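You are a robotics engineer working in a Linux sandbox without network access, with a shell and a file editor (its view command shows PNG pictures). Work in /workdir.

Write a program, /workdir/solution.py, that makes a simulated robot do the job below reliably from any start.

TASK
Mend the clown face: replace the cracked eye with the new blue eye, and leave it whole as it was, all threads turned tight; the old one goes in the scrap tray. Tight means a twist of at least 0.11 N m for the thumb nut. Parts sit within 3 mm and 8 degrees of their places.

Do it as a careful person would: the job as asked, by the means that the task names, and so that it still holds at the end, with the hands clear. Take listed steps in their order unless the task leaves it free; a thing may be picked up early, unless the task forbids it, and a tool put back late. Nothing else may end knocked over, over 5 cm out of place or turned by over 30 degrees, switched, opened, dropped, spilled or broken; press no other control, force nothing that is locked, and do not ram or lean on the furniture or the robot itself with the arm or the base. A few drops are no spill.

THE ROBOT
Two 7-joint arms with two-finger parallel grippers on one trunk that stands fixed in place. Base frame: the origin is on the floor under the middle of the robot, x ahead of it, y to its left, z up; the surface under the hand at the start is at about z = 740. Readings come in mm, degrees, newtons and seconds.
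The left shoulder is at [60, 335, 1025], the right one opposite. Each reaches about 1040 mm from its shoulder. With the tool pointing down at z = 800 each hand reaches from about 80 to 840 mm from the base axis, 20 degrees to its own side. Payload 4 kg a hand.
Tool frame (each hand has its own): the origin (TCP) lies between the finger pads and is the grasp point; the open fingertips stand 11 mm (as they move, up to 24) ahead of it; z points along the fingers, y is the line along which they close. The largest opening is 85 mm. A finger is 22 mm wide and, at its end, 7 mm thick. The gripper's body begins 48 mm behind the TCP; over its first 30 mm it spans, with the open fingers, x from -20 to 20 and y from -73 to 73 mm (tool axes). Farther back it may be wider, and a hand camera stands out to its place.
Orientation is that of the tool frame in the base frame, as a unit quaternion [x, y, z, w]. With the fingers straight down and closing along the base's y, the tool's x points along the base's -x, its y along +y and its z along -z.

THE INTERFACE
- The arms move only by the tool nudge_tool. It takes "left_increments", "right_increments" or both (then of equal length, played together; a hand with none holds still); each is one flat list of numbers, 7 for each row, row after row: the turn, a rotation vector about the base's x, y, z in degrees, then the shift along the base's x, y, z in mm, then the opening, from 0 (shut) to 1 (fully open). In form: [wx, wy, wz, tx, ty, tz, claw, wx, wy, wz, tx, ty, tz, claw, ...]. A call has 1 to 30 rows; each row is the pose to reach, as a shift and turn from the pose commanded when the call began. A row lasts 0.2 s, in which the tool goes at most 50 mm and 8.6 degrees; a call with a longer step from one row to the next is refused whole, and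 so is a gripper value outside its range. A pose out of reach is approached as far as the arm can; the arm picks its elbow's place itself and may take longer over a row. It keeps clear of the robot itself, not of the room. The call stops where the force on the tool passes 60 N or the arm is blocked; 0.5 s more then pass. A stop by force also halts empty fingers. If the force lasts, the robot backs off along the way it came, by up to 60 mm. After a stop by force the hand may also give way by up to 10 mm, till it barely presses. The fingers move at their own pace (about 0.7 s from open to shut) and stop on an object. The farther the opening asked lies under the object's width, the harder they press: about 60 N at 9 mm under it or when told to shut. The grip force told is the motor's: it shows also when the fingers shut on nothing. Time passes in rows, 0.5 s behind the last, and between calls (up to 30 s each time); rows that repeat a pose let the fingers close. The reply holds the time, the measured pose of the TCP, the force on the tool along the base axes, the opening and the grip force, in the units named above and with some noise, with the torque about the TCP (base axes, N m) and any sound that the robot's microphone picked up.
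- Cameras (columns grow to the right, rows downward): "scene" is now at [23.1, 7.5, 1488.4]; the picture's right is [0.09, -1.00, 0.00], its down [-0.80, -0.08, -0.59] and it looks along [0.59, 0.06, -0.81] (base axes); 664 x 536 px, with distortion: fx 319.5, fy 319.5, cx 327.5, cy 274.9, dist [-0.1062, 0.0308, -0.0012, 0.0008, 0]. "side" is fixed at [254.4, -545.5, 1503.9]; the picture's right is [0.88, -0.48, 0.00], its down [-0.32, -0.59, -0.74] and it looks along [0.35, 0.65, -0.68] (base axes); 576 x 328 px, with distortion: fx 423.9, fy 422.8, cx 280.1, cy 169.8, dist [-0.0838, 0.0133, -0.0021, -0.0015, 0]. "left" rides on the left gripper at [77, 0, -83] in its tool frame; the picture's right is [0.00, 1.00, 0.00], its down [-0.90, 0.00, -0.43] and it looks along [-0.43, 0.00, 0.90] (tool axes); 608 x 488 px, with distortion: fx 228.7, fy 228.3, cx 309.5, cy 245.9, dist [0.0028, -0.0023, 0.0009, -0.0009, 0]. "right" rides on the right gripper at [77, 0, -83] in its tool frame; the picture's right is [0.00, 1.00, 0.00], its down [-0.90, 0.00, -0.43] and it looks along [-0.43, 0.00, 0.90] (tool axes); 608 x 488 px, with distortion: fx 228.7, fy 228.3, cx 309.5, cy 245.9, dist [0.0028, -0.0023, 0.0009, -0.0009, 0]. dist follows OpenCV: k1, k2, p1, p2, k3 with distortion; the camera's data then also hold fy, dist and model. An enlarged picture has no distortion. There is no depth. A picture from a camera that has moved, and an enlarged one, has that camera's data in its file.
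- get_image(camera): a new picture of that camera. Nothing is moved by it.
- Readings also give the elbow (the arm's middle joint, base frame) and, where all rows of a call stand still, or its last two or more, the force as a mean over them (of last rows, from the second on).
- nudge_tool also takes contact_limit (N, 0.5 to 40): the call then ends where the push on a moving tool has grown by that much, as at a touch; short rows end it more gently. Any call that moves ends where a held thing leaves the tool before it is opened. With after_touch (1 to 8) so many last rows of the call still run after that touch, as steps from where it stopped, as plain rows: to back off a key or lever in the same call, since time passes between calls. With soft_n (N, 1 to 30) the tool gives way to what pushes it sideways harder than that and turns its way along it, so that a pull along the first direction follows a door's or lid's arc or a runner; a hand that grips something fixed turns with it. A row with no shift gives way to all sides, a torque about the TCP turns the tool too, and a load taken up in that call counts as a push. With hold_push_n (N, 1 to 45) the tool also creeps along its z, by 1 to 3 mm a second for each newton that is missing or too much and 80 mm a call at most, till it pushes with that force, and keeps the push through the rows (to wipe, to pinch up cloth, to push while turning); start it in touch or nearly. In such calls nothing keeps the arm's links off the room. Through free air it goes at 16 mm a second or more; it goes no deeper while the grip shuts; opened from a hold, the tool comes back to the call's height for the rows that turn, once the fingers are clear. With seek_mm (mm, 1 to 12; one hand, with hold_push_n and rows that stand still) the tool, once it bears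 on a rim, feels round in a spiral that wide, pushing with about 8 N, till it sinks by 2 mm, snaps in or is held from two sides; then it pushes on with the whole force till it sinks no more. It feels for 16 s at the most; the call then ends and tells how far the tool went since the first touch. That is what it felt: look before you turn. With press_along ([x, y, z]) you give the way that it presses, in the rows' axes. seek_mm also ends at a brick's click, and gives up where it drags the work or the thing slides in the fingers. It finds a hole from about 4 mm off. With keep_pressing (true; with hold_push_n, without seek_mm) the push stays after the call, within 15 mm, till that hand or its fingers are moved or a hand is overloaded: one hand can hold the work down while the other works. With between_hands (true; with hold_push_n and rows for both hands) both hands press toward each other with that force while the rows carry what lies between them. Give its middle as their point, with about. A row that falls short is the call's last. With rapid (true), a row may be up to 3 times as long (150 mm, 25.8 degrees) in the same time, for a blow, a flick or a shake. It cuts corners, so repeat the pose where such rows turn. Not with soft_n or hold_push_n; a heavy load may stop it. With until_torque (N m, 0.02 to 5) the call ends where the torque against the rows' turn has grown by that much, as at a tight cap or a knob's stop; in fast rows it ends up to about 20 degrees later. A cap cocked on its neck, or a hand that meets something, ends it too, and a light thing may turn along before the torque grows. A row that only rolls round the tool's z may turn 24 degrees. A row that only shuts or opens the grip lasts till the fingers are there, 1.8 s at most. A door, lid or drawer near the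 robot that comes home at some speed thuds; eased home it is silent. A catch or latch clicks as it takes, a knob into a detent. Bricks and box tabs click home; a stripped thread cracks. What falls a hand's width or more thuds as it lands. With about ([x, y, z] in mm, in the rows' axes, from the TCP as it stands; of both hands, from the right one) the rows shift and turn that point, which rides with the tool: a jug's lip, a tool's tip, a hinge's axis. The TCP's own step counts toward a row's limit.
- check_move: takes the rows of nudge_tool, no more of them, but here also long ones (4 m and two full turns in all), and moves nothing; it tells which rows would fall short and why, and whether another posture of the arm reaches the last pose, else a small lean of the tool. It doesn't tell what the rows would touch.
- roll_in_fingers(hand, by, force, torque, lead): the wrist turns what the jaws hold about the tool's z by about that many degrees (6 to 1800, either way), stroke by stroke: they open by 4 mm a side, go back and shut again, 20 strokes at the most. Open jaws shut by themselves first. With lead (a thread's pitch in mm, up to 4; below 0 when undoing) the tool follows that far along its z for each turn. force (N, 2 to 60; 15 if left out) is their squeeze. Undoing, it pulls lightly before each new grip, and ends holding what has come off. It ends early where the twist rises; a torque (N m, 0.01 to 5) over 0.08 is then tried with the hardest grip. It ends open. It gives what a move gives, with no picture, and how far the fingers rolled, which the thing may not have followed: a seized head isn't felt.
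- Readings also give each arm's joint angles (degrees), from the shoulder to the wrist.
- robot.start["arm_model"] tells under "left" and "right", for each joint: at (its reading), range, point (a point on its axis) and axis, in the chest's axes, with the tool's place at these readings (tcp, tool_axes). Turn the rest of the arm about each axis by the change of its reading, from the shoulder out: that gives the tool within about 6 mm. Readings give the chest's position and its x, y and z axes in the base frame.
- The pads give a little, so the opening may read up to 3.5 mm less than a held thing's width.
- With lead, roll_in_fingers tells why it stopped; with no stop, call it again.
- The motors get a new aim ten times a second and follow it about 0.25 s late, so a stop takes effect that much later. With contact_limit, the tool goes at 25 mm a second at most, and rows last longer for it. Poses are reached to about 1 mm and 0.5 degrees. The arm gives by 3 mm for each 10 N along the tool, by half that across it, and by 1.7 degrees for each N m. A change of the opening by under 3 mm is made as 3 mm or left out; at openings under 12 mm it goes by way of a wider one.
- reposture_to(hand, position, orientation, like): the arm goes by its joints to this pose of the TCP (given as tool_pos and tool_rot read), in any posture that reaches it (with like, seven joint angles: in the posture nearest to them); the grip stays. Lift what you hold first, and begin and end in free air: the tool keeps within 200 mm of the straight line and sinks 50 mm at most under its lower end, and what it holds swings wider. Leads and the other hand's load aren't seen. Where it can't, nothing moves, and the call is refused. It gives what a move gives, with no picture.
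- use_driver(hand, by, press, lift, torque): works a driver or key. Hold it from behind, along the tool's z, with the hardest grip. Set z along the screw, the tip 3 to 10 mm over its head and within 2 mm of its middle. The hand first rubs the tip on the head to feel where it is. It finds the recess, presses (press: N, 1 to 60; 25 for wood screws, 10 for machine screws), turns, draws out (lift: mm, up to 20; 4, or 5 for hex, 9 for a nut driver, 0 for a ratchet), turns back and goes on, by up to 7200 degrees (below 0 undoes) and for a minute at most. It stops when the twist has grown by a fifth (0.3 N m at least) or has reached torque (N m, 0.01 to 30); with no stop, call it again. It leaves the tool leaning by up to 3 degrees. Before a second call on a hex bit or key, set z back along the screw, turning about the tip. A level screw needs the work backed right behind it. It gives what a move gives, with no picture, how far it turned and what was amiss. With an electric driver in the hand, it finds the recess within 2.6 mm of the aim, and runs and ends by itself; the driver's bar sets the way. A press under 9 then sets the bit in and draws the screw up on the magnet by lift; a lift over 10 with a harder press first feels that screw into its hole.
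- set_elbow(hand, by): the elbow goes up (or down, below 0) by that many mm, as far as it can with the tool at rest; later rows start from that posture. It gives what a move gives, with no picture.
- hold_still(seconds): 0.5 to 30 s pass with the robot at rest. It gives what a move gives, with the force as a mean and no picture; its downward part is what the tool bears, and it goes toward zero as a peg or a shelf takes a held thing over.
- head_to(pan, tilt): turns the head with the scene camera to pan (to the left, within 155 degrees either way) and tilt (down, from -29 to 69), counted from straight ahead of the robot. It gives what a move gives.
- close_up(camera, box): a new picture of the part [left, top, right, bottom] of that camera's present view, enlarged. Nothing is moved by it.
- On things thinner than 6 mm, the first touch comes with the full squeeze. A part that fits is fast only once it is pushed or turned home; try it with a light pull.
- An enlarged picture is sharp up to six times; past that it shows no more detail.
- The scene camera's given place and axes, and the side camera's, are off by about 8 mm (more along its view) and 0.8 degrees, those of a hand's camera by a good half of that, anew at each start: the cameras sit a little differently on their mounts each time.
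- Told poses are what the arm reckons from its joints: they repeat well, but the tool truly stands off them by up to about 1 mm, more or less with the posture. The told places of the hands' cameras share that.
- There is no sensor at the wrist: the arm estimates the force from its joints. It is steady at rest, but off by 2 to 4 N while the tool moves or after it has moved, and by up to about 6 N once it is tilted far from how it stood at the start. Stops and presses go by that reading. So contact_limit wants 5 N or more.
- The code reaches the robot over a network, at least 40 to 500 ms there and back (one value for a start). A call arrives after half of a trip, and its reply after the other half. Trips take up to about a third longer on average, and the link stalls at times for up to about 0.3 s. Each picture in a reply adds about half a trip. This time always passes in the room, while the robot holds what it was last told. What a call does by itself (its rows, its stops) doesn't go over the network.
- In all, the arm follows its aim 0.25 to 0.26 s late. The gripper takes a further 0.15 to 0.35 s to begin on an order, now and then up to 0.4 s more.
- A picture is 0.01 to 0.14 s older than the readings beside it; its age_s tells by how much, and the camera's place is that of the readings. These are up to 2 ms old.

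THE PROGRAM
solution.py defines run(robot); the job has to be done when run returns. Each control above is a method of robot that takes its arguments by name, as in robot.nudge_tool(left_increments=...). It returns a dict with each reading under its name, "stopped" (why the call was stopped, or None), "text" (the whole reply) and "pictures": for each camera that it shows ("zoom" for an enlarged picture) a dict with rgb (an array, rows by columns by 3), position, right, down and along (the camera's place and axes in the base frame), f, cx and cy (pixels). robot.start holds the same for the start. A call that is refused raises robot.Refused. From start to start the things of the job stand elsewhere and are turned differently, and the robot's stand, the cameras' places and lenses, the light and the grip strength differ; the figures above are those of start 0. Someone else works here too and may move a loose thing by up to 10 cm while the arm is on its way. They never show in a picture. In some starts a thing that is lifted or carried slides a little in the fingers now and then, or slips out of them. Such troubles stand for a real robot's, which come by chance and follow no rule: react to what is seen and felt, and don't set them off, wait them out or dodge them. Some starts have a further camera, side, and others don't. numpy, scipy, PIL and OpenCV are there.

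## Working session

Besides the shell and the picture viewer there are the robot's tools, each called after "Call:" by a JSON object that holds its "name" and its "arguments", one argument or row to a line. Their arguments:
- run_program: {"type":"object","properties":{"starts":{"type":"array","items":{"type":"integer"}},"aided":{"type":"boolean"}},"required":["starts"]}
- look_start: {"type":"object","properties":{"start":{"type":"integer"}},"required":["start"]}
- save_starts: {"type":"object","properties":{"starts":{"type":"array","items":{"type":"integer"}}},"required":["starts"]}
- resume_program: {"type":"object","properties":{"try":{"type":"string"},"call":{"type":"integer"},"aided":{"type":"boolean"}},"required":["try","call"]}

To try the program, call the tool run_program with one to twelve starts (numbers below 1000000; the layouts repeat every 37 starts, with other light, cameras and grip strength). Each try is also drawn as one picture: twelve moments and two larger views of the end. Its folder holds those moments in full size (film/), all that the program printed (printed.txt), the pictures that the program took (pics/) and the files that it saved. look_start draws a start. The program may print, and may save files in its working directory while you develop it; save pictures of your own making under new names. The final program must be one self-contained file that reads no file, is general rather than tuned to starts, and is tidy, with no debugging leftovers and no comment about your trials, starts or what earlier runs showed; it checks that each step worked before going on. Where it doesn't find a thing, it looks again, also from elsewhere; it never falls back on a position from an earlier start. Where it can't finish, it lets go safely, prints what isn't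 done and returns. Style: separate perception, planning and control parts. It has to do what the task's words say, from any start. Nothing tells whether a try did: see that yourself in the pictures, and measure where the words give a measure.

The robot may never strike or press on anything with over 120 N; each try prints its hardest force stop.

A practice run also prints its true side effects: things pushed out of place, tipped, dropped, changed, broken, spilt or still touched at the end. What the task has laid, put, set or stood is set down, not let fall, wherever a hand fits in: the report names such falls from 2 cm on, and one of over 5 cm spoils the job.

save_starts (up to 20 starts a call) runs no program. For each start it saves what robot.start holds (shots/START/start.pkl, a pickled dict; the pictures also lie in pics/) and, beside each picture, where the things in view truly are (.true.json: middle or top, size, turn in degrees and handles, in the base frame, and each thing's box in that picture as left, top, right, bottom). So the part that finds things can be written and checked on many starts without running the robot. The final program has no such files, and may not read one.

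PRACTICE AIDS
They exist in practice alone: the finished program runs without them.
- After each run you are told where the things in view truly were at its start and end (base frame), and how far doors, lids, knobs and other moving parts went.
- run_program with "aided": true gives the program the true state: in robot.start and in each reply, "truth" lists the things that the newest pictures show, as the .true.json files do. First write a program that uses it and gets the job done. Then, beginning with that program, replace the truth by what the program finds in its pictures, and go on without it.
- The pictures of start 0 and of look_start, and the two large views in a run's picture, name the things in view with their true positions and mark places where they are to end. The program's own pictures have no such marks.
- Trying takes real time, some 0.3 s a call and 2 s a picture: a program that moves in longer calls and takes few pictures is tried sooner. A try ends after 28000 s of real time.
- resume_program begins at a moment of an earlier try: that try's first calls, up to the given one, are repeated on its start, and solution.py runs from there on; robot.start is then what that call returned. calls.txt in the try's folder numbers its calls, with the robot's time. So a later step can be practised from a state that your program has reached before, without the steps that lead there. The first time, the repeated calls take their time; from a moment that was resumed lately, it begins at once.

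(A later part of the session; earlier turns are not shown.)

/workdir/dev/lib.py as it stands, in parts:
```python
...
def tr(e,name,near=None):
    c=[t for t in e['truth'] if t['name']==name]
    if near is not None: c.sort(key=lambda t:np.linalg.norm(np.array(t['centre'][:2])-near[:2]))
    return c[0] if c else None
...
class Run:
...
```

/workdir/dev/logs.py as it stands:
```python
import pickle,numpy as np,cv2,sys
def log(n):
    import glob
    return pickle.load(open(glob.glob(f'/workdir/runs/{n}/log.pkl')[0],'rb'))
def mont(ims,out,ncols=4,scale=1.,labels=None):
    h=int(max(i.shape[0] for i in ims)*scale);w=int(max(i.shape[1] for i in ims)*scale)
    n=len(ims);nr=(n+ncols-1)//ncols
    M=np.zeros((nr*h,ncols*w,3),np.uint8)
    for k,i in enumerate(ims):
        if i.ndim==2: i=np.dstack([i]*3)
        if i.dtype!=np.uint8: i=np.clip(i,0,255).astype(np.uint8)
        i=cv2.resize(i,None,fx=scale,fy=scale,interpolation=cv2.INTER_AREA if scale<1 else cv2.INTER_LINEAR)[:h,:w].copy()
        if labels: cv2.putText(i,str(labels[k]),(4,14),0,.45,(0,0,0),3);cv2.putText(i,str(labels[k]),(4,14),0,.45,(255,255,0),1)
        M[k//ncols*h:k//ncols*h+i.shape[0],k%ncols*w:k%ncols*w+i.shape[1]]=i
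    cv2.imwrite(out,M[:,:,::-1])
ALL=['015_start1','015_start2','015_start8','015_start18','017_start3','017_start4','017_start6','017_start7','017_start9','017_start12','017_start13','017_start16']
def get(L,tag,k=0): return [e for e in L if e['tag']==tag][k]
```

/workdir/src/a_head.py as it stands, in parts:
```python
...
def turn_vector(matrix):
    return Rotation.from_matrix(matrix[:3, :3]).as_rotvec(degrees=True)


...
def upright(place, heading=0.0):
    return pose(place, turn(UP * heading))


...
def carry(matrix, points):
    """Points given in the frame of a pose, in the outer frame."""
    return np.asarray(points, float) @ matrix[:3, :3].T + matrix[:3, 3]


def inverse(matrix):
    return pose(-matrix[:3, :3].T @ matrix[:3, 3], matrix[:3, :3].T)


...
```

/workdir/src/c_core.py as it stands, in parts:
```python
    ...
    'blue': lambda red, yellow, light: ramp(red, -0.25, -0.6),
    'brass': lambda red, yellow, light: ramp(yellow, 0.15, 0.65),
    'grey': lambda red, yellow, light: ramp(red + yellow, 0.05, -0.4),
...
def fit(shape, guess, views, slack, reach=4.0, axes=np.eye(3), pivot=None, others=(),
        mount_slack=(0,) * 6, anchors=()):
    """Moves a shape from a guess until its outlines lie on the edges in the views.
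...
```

View /workdir/m0.png

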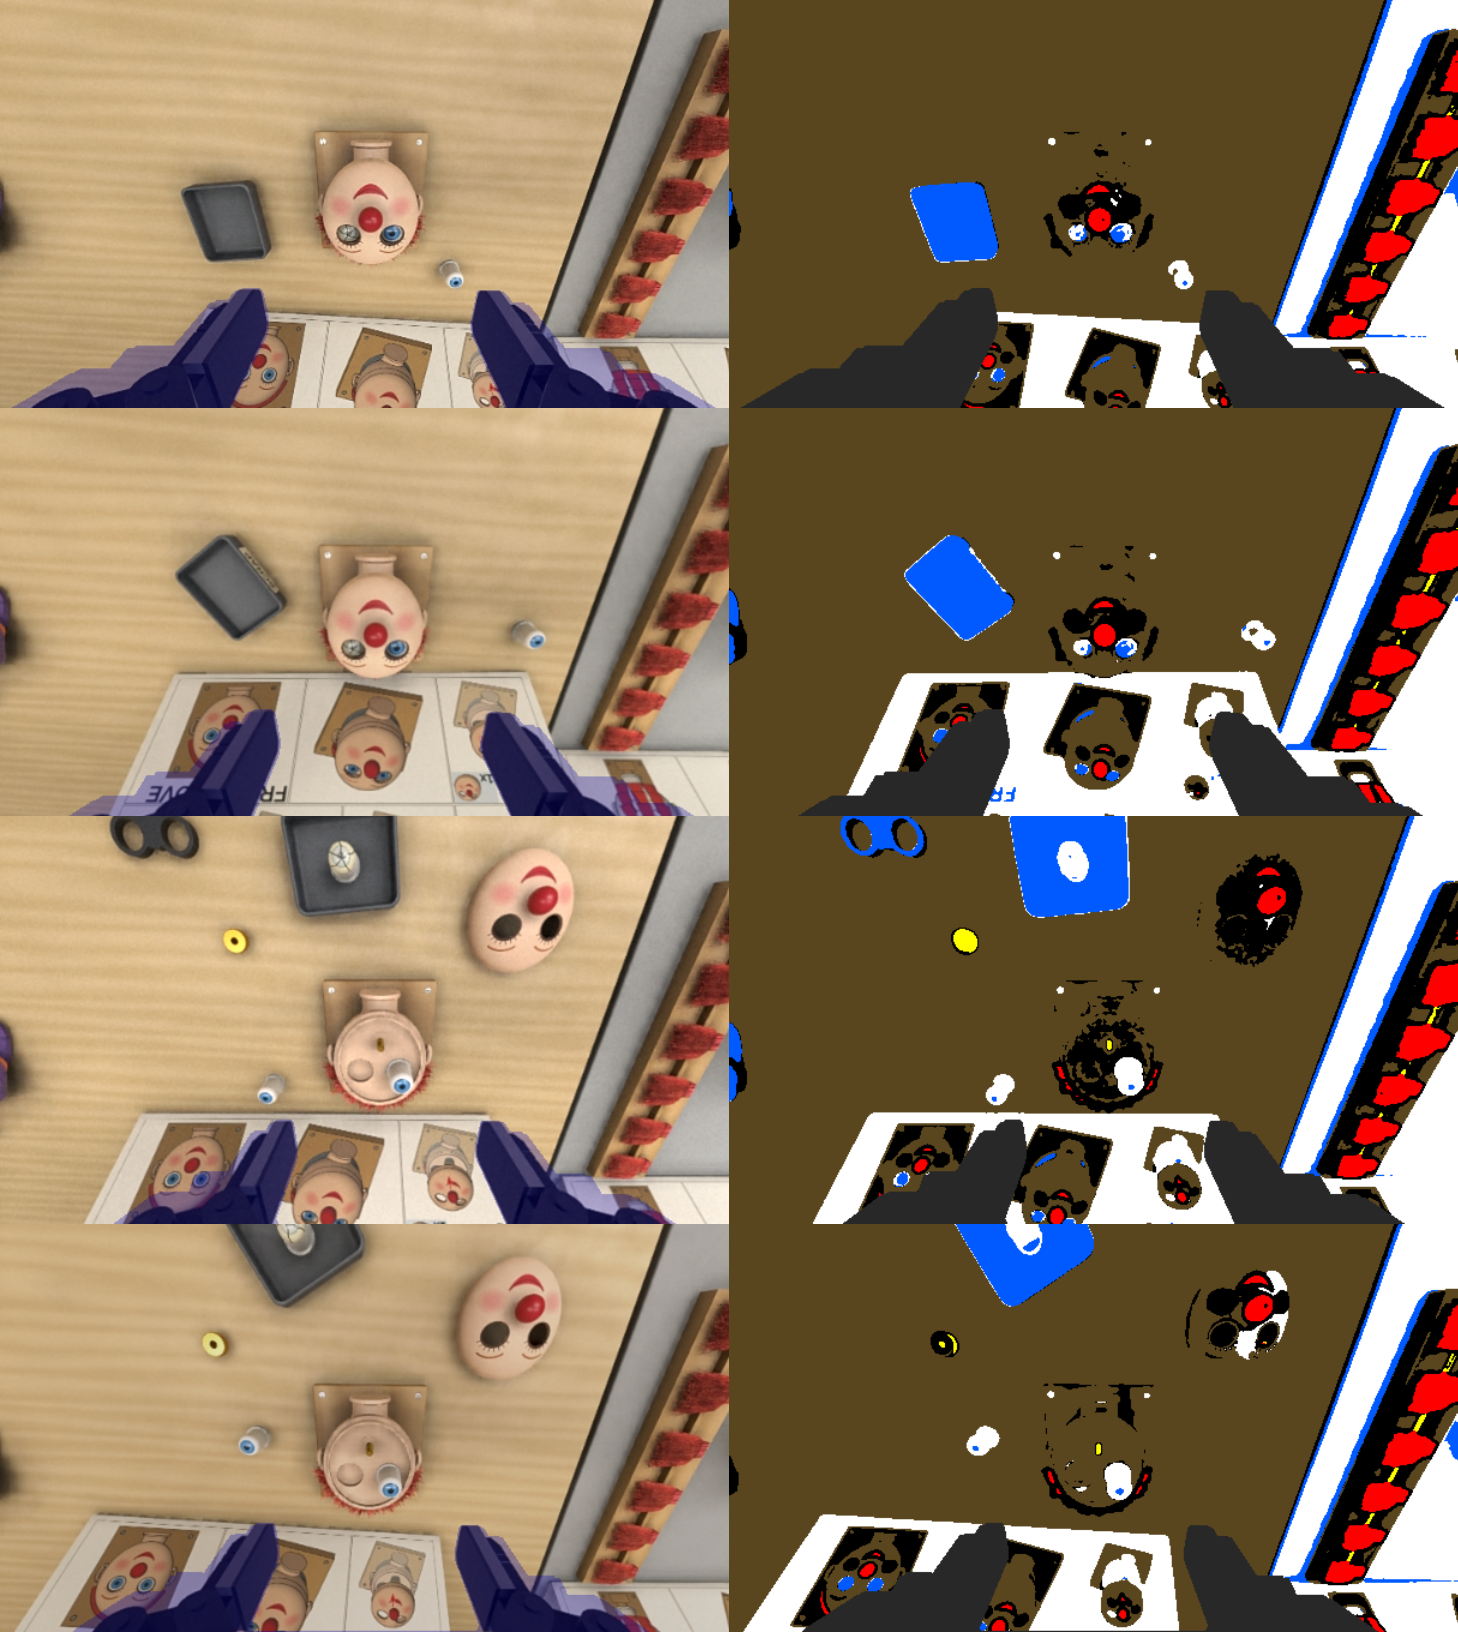

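```bash
cd /workdir && sed -i "s/ramp(yellow, 0.15, 0.65)/ramp(yellow, 0.05, 0.45)/" src/c_core.py && cat > /tmp/t2.py <<'E'
exec(open('/workdir/dev/lib.py').read())
from multiprocessing import Pool
def job(n):
    r=Run(n); out=[]
    for name,part,z in (('blue eye',NEW_EYE,0),('eye clamp',CLAMP,0),('thumb nut',NUT,0),('face plate',PLATE,0)):
        try: g=r.v('gripped '+name,-1); V=[r.v('lifted '+name,-1),r.v('over '+name)]
        except IndexError: continue
        if g.opening<10: continue
        p=carry(g.tool,[0,0,16]); guess=upright([*(p[:2]-part.pinch[:2]),r.table])
        f=fit(part.shape,guess,[g],(2,1,0,0,0,0 if part.is_round else 2),3,pivot=part.pinch); held=inverse(g.tool)@f.place; s=f'{n[4:]:8s}{name[:5]:6s}{f.score:.2f} {(carry(held,part.pinch)-[0,0,16]).round(1)}'
        for v in V:
            sl=(1.5,.5,1.5,3 if part is PLATE else 0,6,0 if part.is_round else 3 if part is PLATE else .5)
            Z=fit(part.shape,v.tool@held,[v],(0,)*6,.8); B=fit(part.shape,v.tool@held,[v],sl,4,axes=v.tool[:3,:3],pivot=part.pinch); h=inverse(v.tool)@B.place
            t=tr(v.e,name,v.tool[:3,3])
            s+=f' | {Z.score:.2f} {B.score:.2f} {(carry(h,part.pinch)-carry(held,part.pinch)).round(1)} {turn_vector(h@inverse(held)).round(0)} t{t["tilt"] if t else None}'
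        out.append((name,s))
    return out
with Pool(8) as P: R=sum(P.map(job,ALL),[])
for _,s in sorted(R): print(' '.join(s.split()))
E
nproc; time OMP_NUM_THREADS=1 OPENBLAS_NUM_THREADS=1 python3 /tmp/t2.py
```

```text
2
start1 blue 0.84 [0.7 0. 0.1] | 0.82 0.83 [-0.2 0. 0.2] [ 0. 0. -0.] t0 | 0.95 0.95 [-0.3 0. 0.3] [-0. 1. 0.] t0
start12 blue 0.86 [ 0.3 -0. 0.9] | 0.86 0.84 [ 0.1 0. -0.2] [0. 0. 0.] t2 | 0.95 0.96 [ 0.1 0. -0.2] [0. 0. 0.] t0
start13 blue 0.87 [0.2 0.1 0.9] | 0.83 0.83 [-0.2 0. 0.3] [-0. 1. 0.] t0 | 0.81 0.91 [-0.2 0.1 -0.3] [-0. 1. 0.] t0
start16 blue 0.83 [-0.2 0.1 0.6] | 0.79 0.81 [-0.2 -0. 0.3] [-0. 1. -0.] t0 | 0.98 0.97 [-0.1 0. 0.1] [ 0. 1. -0.] t0
start18 blue 0.80 [-0.4 0.1 0.3] | 0.78 0.82 [ 0.2 0. -0.3] [-0. 1. -0.] t2 | 0.92 0.94 [ 0.3 -0. -0.4] [0. 0. 0.] t0
start2 blue 0.85 [0.4 0. 0.9] | 0.79 0.78 [ 0.3 0. -0.4] [0. 0. 0.] t1 | 0.88 0.89 [ 0.2 0. -0.2] [0. 0. 0.] t0
start3 blue 0.86 [0.9 0.1 0.5] | 0.85 0.86 [-0.1 0. 0.1] [ 0. 1. -0.] t0 | 0.96 0.96 [-0.1 0. -0. ] [0. 1. 0.] t0
start4 blue 0.86 [-0.6 0.3 -0.6] | 0.88 0.87 [-0.4 0. 0.6] [-0. 0. 0.] t0 | 0.17 0.53 [-1.1 -0. -1.7] [0. 2. 0.] t18
start6 blue 0.86 [0.4 0.1 0.5] | 0.85 0.86 [-0.1 -0. 0.1] [0. 1. 0.] t0 | 0.91 0.90 [ 0.1 -0. -0.3] [-0. 0. 0.] t0
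start7 blue 0.88 [ 0.1 0.1 -0.4] | 0.88 0.88 [-0.2 0. 0.2] [ 0. 0. -0.] t0 | 0.92 0.93 [-0.3 0. 0.3] [-0. 0. -0.] t0
start8 blue 0.75 [ 0.3 0.1 -0.2] | 0.82 0.83 [ 0.1 0. -0.2] [-0. -0. -0.] t1 | 0.89 0.89 [ 0.2 0. -0.2] [-0. -0. -0.] t0
start9 blue 0.69 [-1.4 0. -0.1] | 0.77 0.80 [ 0.5 -0. -0.7] [ 0. 0. -0.] t2 | 0.83 0.88 [ 0.5 0. -0.6] [ 0. 0. -0.] t0
start1 eye c 0.98 [ 0.1 0. -1.4] | 0.99 0.99 [-0. -0.1 0.3] [-0. -0. 0.] t0 | 0.98 0.99 [-0.1 -0.1 0.2] [-0. 0. 0.] t0
start12 eye c 0.98 [-0.3 0. -1. ] | 0.00 0.00 [ 0. -0. 0.] [ 0. -0. -0.] tNone | 0.00 0.00 [-0. -0. -0.] [0. 0. 0.] tNone
start13 eye c 0.25 [-1. -0.7 52.4] | 0.21 0.45 [-1.1 0.1 -0.4] [ 0. -2. -0.] t0 | 0.37 0.48 [-0.4 0.2 -0.1] [-0. -3. -0.] t0
start16 eye c 0.98 [-0.7 0. -1.2] | 0.99 0.99 [-0.1 0. 0.2] [-0. 0. 0.] t0 | 0.85 0.86 [-0.2 0. 0.3] [-0. 0. 0.] t0
start18 eye c 0.96 [-1.1 0.2 -1.4] | 0.99 0.99 [ 0.1 -0. 0. ] [-0. 0. -0.] t0 | 0.84 0.84 [ 0. -0.1 0. ] [ 0. 0. -0.] t0
start2 eye c 0.98 [-0.7 0.1 -0.9] | 0.97 0.99 [-0.2 -0. 0.5] [-0. -0. 0.] t0 | 0.97 0.99 [-0.1 -0.1 0.3] [ 0. 0. -0.] t0
start3 eye c 0.98 [-0.1 0.2 -1.1] | 0.98 0.98 [-0.1 -0.1 0.2] [-0. 0. -0.] t0 | 0.99 0.99 [-0.1 -0. 0.2] [ 0. 0. -0.] t0
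start7 eye c 0.97 [-0.9 0.2 -1.9] | 0.99 0.98 [-0.4 -0. 0.4] [-0. 0. 0.] t0 | 0.98 0.97 [-0.4 -0. 0.2] [-0. 0. -0.] t0
start8 eye c 0.96 [-0.9 0.1 -1.4] | 0.96 0.95 [-0.1 0. 0.1] [0. 0. 0.] t0 | 0.96 0.98 [-0.2 -0. 0.1] [-0. 1. 0.] t0
start9 eye c 0.97 [-1.2 0.2 -1.2] | 0.98 0.99 [-0.3 0. 0.3] [-0. 0. 0.] t0 | 0.95 0.96 [-0.2 0. 0.1] [0. 0. 0.] t0
start1 face 0.78 [-1.7 -0. 0.3] | 0.68 0.77 [0.2 0. 0.5] [-0. -1. 0.] t0 | 0.75 0.71 [ 0.7 0.1 -0.3] [ 0. -0. -0.] t0
start12 face 0.85 [-1.4 -0.1 0.7] | 0.84 0.89 [0.4 0. 0.1] [ 0. -1. -0.] tNone | 0.81 0.80 [ 0.6 0.1 -0.3] [ 0. -0. -0.] tNone
start13 face 0.73 [-2.7 0.2 1. ] | 0.75 0.81 [ 0.3 -0. 0. ] [-0. -1. 1.] t0 | 0.70 0.81 [ 0.9 -0.1 -0.8] [-0. -1. 1.] t0
start16 face 0.73 [-1.5 0. -0.1] | 0.67 0.79 [-0.2 -0. 0.6] [-0. -1. 0.] t0 | 0.75 0.84 [-0.1 0. 0.5] [-0. -0. 0.] t0
start18 face 0.84 [-2.1 0. 0.6] | 0.76 0.79 [ 0.3 -0. 0. ] [-0. -1. 0.] t0 | 0.77 0.78 [ 0.7 0. -0.6] [ 0. -1. -1.] t0
start2 face 0.87 [-2.7 -0.1 0.8] | 0.82 0.79 [0.1 0.1 0.3] [-0. -1. -0.] t0 | 0.86 0.72 [ 0.5 0.1 -0.3] [ 0. -0. -0.] t0
start3 face 0.87 [-2.2 -0. 1.2] | 0.77 0.78 [0.2 0.1 0.3] [ 0. -1. -1.] t0 | 0.40 0.76 [ 0.2 0.1 -1.5] [ 1. 2. -4.] t3
start4 face 0.71 [-2.9 -0.1 -0.1] | 0.68 0.73 [-0.1 0.2 0.8] [ 0. -1. -0.] t0 | 0.75 0.71 [ 0.5 0.2 -0.3] [ 0. -0. 0.] t0
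start6 face 0.84 [-1.6 -0.1 0.8] | 0.75 0.75 [0.3 0. 0. ] [-0. -1. 0.] t0 | 0.81 0.84 [ 0.5 0. -0.4] [-0. -1. 1.] t0
start7 face 0.71 [-3. -0.1 -0.3] | 0.65 0.78 [-0.1 0.2 0.9] [-0. -1. -0.] t0 | 0.76 0.88 [0.1 0.1 0.5] [ 0. -1. 1.] t0
start8 face 0.75 [-2.3 0.2 0.6] | 0.72 0.75 [ 0.1 -0.1 0.5] [-0. -1. -1.] t0 | 0.80 0.83 [ 0.3 -0.1 0.2] [-0. -1. -0.] t0
start9 face 0.77 [-2. 0. 0.3] | 0.67 0.74 [-0.2 -0.1 0.8] [-0. -1. 1.] t0 | 0.78 0.75 [ 0.5 0.1 -0.4] [ 0. -0. -1.] t0
start1 thumb 0.97 [ 0.8 0. -0.1] | 0.97 0.99 [ 0.3 0. -0.5] [-0. 2. -0.] t0 | 0.94 0.96 [ 0.4 0. -0.6] [-0. 2. -0.] t0
start12 thumb 0.97 [ 1.2 -0. -0.2] | 0.96 0.94 [ 0.6 0. -0.8] [-0. 2. 0.] tNone | 0.91 0.95 [ 0.6 0. -0.8] [-0. 2. 0.] tNone
start13 thumb 0.96 [-0.4 0.2 -0.4] | 0.99 0.99 [ 0.5 -0. -0.7] [0. 2. 0.] t0 | 0.96 0.97 [ 0.5 -0. -0.7] [0. 1. 0.] t0
start16 thumb 0.99 [-0.6 -0. -0.5] | 0.99 0.99 [ 0.4 -0. -0.6] [-0. 2. 0.] t1 | 0.98 0.97 [ 0.4 -0. -0.6] [0. 2. 0.] t1
start18 thumb 0.96 [-0.8 0.1 -0. ] | 0.98 1.00 [ 0.6 0. -0.8] [0. 2. 0.] t0 | 0.96 0.99 [ 0.6 0. -0.8] [-0. 2. 0.] t0
start2 thumb 0.97 [-0.6 0. 0.1] | 0.95 0.99 [ 0.6 0. -0.8] [ 0. 2. -0.] t1 | 0.92 0.95 [ 0.5 0. -0.7] [-0. 2. 0.] t1
start3 thumb 0.97 [ 0.3 0.1 -0. ] | 0.96 0.98 [ 0.5 0. -0.7] [-0. 2. -0.] t0 | 0.95 0.97 [ 0.4 0. -0.6] [0. 2. 0.] t0
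start4 thumb 0.18 [ 0.1 0.5 67. ] | 0.15 0.19 [ 1.8 -0.2 0.7] [0. 1. 0.] t0 | 0.21 0.19 [0.2 0.1 0. ] [0. 2. 0.] t0
start6 thumb 0.93 [-0.9 -0. 0.2] | 0.95 0.98 [ 0.6 0. -0.8] [ 0. 2. -0.] t1 | 0.94 0.96 [ 0.4 0. -0.7] [-0. 2. -0.] t1
start7 thumb 0.97 [-0.6 0.1 -0.9] | 0.99 1.00 [ 0.4 0.1 -0.4] [ 0. 2. -0.] t0 | 0.99 0.99 [ 0.5 0.1 -0.6] [0. 2. 0.] t0
start8 thumb 0.98 [-0.3 0.1 -0.4] | 1.00 1.00 [ 0.4 -0. -0.5] [-0. 2. -0.] t0 | 0.99 0.99 [ 0.6 -0. -0.7] [ 0. 2. -0.] t0
start9 thumb 0.95 [-1.1 0.2 -0.5] | 0.99 0.99 [ 0.5 -0. -0.7] [-0. 2. 0.] t1 | 0.96 0.96 [ 0.6 -0. -0.8] [-0. 2. 0.] t1
real	0m4.211s
user	0m6.026s
sys	0m1.630s
```

```bash
cd /workdir && ls -la . src dev && cat src/a_head.py
```

```text
.:
total 5192
drwxr-xr-x  8 agent agent    4096 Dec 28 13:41 .
drwxr-xr-x 22 root  root     4096 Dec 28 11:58 ..
drwxr-xr-x  2 agent agent    4096 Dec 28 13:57 dev
-rw-r--r--  1 agent agent 1890397 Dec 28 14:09 m0.png
-rw-r--r--  1 agent agent  515546 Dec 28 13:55 m1.png
-rw-r--r--  1 agent agent 2850003 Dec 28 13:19 m2.png
-rw-r--r--  1 agent agent     418 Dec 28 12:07 mont.py
drwxr-xr-x  2 agent agent    4096 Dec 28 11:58 pics
drwxr-xr-x 34 agent agent    4096 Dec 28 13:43 runs
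drwxr-xr-x 22 agent agent    4096 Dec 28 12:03 shots
-rw-r--r--  1 agent agent    5666 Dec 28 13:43 solution.py
drwxr-xr-x  2 agent agent    4096 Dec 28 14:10 src
drwxr-xr-x  3 agent agent    4096 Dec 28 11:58 start0
-rw-r--r--  1 agent agent     682 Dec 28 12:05 summ.py

dev:
total 52
drwxr-xr-x 2 agent agent 4096 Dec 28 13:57 .
drwxr-xr-x 8 agent agent 4096 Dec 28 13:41 ..
-rw-r--r-- 1 agent agent 3649 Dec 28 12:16 base.py
-rw-r--r-- 1 agent agent 4720 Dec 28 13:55 cal.pkl
-rw-r--r-- 1 agent agent 8773 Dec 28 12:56 collect.py
-rw-r--r-- 1 agent agent 1769 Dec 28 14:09 lib.py
-rw-r--r-- 1 agent agent 1083 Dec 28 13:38 logs.py
-rw-r--r-- 1 agent agent 2004 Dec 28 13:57 tune.py
-rw-r--r-- 1 agent agent  645 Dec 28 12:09 vis.py
-rw-r--r-- 1 agent agent 2017 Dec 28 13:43 x.py

src:
total 36
drwxr-xr-x 2 agent agent  4096 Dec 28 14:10 .
drwxr-xr-x 8 agent agent  4096 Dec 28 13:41 ..
-rw-r--r-- 1 agent agent  3686 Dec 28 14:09 a_head.py
-rw-r--r-- 1 agent agent  8407 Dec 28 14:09 b_shapes.py
-rw-r--r-- 1 agent agent 12257 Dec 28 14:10 c_core.py
"""Mends the clown face: swaps its cracked eye for the new blue one.

The face plate, the thumb nut and the eye clamp come off and are laid on the table, the cracked
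eye goes into the scrap tray, and everything goes back over the new eye. One arm does the work
and sees by its hand camera. Lengths are in mm, angles in degrees, poses are 4 x 4 matrices.

The file has four parts: geometry, perception, planning and control.
"""
from collections import namedtuple

import cv2
import numpy as np
from scipy import ndimage
from scipy.spatial import ConvexHull
from scipy.spatial.transform import Rotation


# ======================================================================================
# Geometry: poses, and the shapes of the parts and of the hand
# ======================================================================================

UP = np.array([0.0, 0.0, 1.0])


def turn(vector):
    """The rotation matrix of a rotation vector in degrees."""
    return Rotation.from_rotvec(vector, degrees=True).as_matrix()


def turn_vector(matrix):
    return Rotation.from_matrix(matrix[:3, :3]).as_rotvec(degrees=True)


def pose(place=(0, 0, 0), axes=None):
    matrix = np.eye(4)
    matrix[:3, 3] = place
    if axes is not None:
        matrix[:3, :3] = axes
    return matrix


def upright(place, heading=0.0):
    return pose(place, turn(UP * heading))


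def shifted(matrix, shift):
    return pose(matrix[:3, 3] + shift, matrix[:3, :3])


def carry(matrix, points):
    """Points given in the frame of a pose, in the outer frame."""
    return np.asarray(points, float) @ matrix[:3, :3].T + matrix[:3, 3]


def inverse(matrix):
    return pose(-matrix[:3, :3].T @ matrix[:3, 3], matrix[:3, :3].T)


def unit(vector):
    return vector / np.linalg.norm(vector, axis=-1, keepdims=True)


def bearing(vector):
    return float(np.degrees(np.arctan2(vector[1], vector[0])))


def angle_between(first, second):
    return float(np.degrees(np.arccos(np.clip(unit(first) @ unit(second), -1, 1))))


def wrapped(angle):
    return (angle + 180) % 360 - 180


def tilt_of(matrix):
    return angle_between(matrix[:3, 2], UP)


def arc(radius, height, centre=(0, 0), first=0, last=360, step=1.0):
    """Points on a level circle, about `step` apart."""
    count = max(8, int(np.radians(abs(last - first)) * radius / step))
    angles = np.radians(np.linspace(first, last, count, endpoint=False))
    return np.c_[centre[0] + radius * np.cos(angles), centre[1] + radius * np.sin(angles),
                 np.full(count, float(height))]


def lathe(profile, centre=(0, 0), step=1.0):
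    """Points on a round body, from the (radius, height) pairs of its profile."""
    return np.vstack([arc(radius, height, centre, step=step) for radius, height in profile])


def dome(radius, rise, base, first=0):
    """The profile of an egg's end, from a latitude on."""
    latitudes = np.radians(np.arange(first, 89, 7))
    return list(zip(radius * np.cos(latitudes), base + rise * np.sin(latitudes)))


def corners(xs, ys, zs):
    return np.array([(x, y, z) for x in xs for y in ys for z in zs], float)


def prism(points, height):
    return np.vstack([points, points + UP * height])


def mirrored(half):
    """A closed curve from its half on one side of the x axis."""
    return np.vstack([half, half[::-1] * [1, -1, 1]])


def wire(solid, step=3.0):
    """Points along all edges of a convex solid."""
    faces = ConvexHull(solid).simplices
    pairs = np.unique(np.sort(np.vstack([faces[:, :2], faces[:, 1:], faces[:, ::2]])), axis=0)
    return np.vstack([np.linspace(start, end, 2 + int(np.linalg.norm(end - start) / step))
                      for start, end in solid[pairs]])
```

```bash
cd /workdir && cat src/b_shapes.py
```

```text
# An outline is a closed curve, or the silhouette of a convex solid, with a material inside it
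# (None: any edge will do). It is seen only while the part's top faces the camera by at least the
# cosine `facing`, and only where the solids listed in `behind` don't cover it.
Outline = namedtuple('Outline', 'points material solid facing behind', defaults=(False, -2.0, ()))

# The hand, in the tool frame.

FINGERS_DOWN = np.diag([-1.0, 1.0, -1.0])
CAMERA_IN_TOOL = pose((77, 0, -83), turn((0, -25.54, 0)) @ turn((0, 0, 90)))
PINCH_AHEAD = 16.0
WIDE_OPEN = 85.0
BEHIND_THE_FINGERS = [corners((-20, 20), (-73, 73), (-48, -78)),
                      corners((45, 100), (-25, 25), (-68, -110)),
                      lathe([(48, -78), (48, -160), (60, -200), (60, -320)], step=25)]


def tip_reach(opening):
    """How far the fingertips stand ahead of the TCP: the fingers swing on links as they close."""
    return 11.4 + 57.15 * (np.sqrt(1 - (opening / 114.3 - 0.096) ** 2) - 0.7604)


def pad_solid(opening, side):
    tip = tip_reach(opening)
    bend = np.radians(np.linspace(0, 90, 6))
    edge = np.vstack([np.c_[5.8 + 5.2 * np.cos(bend), tip - 5.2 + 5.2 * np.sin(bend)],
                      [11, tip - 37.5]])
    return np.array([(way * x, side * (opening / 2 + y), z)
                     for x, z in edge for way in (1, -1) for y in (0, 6.5)])


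def link_solids(opening, side):
    """The back of a finger and the two links that carry it."""
    tip, half = tip_reach(opening), opening / 2
    return [corners((-8, 8), side * np.array([half + 7, half + 14.5]), (tip - 7, tip - 45)),
            np.vstack([corners((-14, 14), side * np.array([half + 3, half + 20]), [tip - 35]),
                       corners((-20, 20), side * np.array([half + 1, half + 12]), [tip - 50]),
                       corners((-20, 20), side * np.array([6, 20]), [-75])]),
            np.vstack([corners((-12, 12), side * np.array([half + 10, half + 30]), [tip - 41]),
                       corners((-12, 12), side * np.array([half + 20, half + 35]), [tip - 52]),
                       corners((-12, 12), side * np.array([48, 68]), [-85])])]


def finger_solids(opening):
    return [solid for side in (1, -1)
            for solid in (pad_solid(opening, side), *link_solids(opening, side))]


def hand_in_view(opening):
    """Solids that cover all that the hand's camera sees of the hand."""
    return [corners((-30, 30), (-55, 55), (-54, -80)),
            *finger_solids(opening - 0.8), *finger_solids(opening + 2)]


def pad_outlines(opening):
    return [Outline(pad_solid(opening, side), 'dark', True, behind=link_solids(opening, side))
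            for side in (1, -1)]


# The parts. Each frame has its origin on the part's underside; x points from chin to brow.


class Part:
    """A loose thing: how it looks, what room it takes and how it is held.

    `patch` tells the material by which it is searched for, the middle of that patch and the range
    of its area. `pinch` is the point between the pads, `floor` the least height of the fingertips,
    `width` the opening when it is held, and `depth` how far it has to rise to leave its seat.
    """

    def __init__(self, name, shape, solids, patch, is_round=False,
                 pinch=(0, 0, 0), floor=0.0, width=0.0, depth=0.0):
        self.name, self.shape, self.solids, self.is_round = name, shape, solids, is_round
        self.material, self.middle, self.areas = patch
        self.pinch, self.floor, self.width, self.depth = np.array(pinch, float), floor, width, depth
        self.points = np.vstack([wire(solid) for solid in solids])
        self.centre = (self.points.min(0) + self.points.max(0)) / 2
        self.radius = np.linalg.norm(self.points - self.centre, axis=1).max()


def make_plate():
    middle = np.array([-7.9, 0.0, 42.3])
    nose = lathe(dome(9.5, 11, middle[2], -70), middle[:2])
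    across = np.linspace(-0.9, 0.9, 25)
    mouth = np.vstack([np.c_[-32.0 + 11.3 * across ** 2, 14.15 * across, 28.65 + 2.6 * across ** 2],
                       np.c_[-25.6 + 4.9 * across ** 2, -14.15 * across, np.full(25, 31.4)]])
    rounding = [(np.cos(angle) ** 0.69, 31.2 * np.sin(angle) ** 0.69)
                for angle in np.radians(np.arange(0, 89, 8))]
    shell = lathe(rounding, step=0.08) * [47.6, 42.6, 1]
    coarse = lathe(rounding[::2], step=0.35) * [47.6, 42.6, 1]
    return Part('face plate',
                [Outline(nose, 'red', True), Outline(mouth, 'red', facing=0.2, behind=[nose]),
                 Outline(shell, None, True, behind=[nose])],
                [coarse, lathe(dome(9.5, 11, middle[2], -70)[::4], middle[:2], 5)],
                ('red', middle, (180, 480)), pinch=middle + UP * 0.7, floor=33, width=18.8, depth=36)


def make_nut():
    body = [(9.68, 2.1), (9.68, 10.5)]
    return Part('thumb nut',
                [Outline(lathe(body, step=0.7), 'brass', True),
                 Outline(arc(3.32, 10.5, step=0.5), None, facing=0.3),
                 Outline(arc(9.54, 10.5, step=0.7), None, facing=0.3)],
                [lathe([(7, 0), *body], step=4)], ('brass', (0, 0, 6), (130, 520)), True,
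                pinch=(0, 0, 9.5), floor=0.6, width=18.4, depth=8)


def make_clamp():
    rim = np.vstack([arc(8.9, 9, (0, 0), 177, 90, 0.8),
                     np.linspace((0, 8.9, 9), (16.5, 8.9, 9), 20),
                     arc(13.76, 9, (29.7, 17.95), 205, -55, 0.8),
                     np.linspace((37.5, 4, 9), (38.5, 0.4, 9), 4)])
    rings = [(29.7, side * 17.95) for side in (1, -1)]
    return Part('eye clamp',
                [Outline(mirrored(rim), 'grey', facing=0.3),
                 Outline(arc(3.69, 9, step=0.5), None, facing=0.3),
                 *(Outline(arc(10.6, 9, ring, step=0.8), None, facing=0.3) for ring in rings)],
                [prism(np.vstack([arc(8.9, 0, step=4), arc(8.9, 0, (29.7, 0), step=4)]), 9),
                 *(prism(arc(13.76, 0, ring, step=5), 9) for ring in rings)],
                ('slate', (22, 0, 8), (700, 2300)),
                pinch=(2, 0, 9.5), floor=0.6, width=18.0, depth=30)


def make_eye(name, iris):
    profile = [(9.96, 5.8), *dome(9.96, 5.9, 28.1)]
    body, flange = lathe(profile, step=0.7), lathe([(11.92, 1.8), (11.92, 5.8)], step=0.7)
    return Part(name,
                [Outline(body, 'grey', True, behind=[flange]),
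                 Outline(flange, None, True, behind=[body]),
                 Outline(arc(11.92, 5.8, step=0.7), None, facing=0.2, behind=[body]),
                 Outline(arc(6.62, 33, step=0.6), iris, facing=0.55),
                 *([Outline(arc(2.62, 34.5, step=0.5), 'shade', facing=0.55)] if iris else [])],
                [lathe([profile[0], *profile[1::3]], step=4), lathe([(12, 0), (12, 5.8)], step=4)],
                ('pale', (0, 0, 18), (200, 1100)), True,
                pinch=(0, 0, 23.7), floor=8, width=19.8, depth=9)


def make_tray():
    quarter = arc(8, 0, (34.5, 26.7), 0, 91, 1.5)
    rim = np.vstack([quarter * [x, y, 1] for x in (1, -1) for y in (1, -1)])
    body = np.vstack([rim * [0.93, 0.92, 1], rim + UP * 21])
    walls = [corners((-42.5, 42.5), side * np.array([30, 35]), (0, 22)) for side in (1, -1)]
    walls += [corners(side * np.array([37.5, 42.5]), (-35, 35), (0, 22)) for side in (1, -1)]
    return Part('scrap tray', [Outline(body, 'grey', True)],
                [corners((-40, 40), (-32, 32), (0, 4)), *walls], ('slate', (0, 0, 14), (3000, 9500)))


def make_head():
    """The solids of the fixed head, in the frame of the face plate that sits on it."""
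    edge = arc(1, 0, step=0.3)
    rim = [prism(np.vstack([pair * [47, 42, 1], pair * [40, 35, 1]]), 4.5)
           for pair in np.stack([edge, np.roll(edge, 1, 0)], axis=1)]
    return [corners((-67, 56), (-55, 55), (-52, -41)), corners((-60, -40), (-20, 20), (-45, -8)),
            corners((-25, 5), (-48, 48), (-25, -3)), prism(edge * [48, 43, 1] - UP * 40, 39.6),
            lathe([(3, 0), (3, 20.7)], (-21, 0), 3), *rim]


PLATE, NUT, CLAMP, TRAY = make_plate(), make_nut(), make_clamp(), make_tray()
OLD_EYE, NEW_EYE = make_eye('cracked eye', None), make_eye('new eye', 'blue')
GOOD_EYE = make_eye('good eye', 'blue')
HEAD_SOLIDS = make_head()

# Where the parts sit in the head.
HEAD_ABOVE_TABLE = 52.3
CLAMP_SEAT = pose((-21, 0, 0.7))
NUT_SEAT = pose((-21, 0, 9.7))
SOCKETS = {side: pose((8.7, side * 18, -5)) for side in (1, -1)}
THREAD_LENGTH = 6.2
TRAY_FLOOR = pose((0, 0, 4))
```

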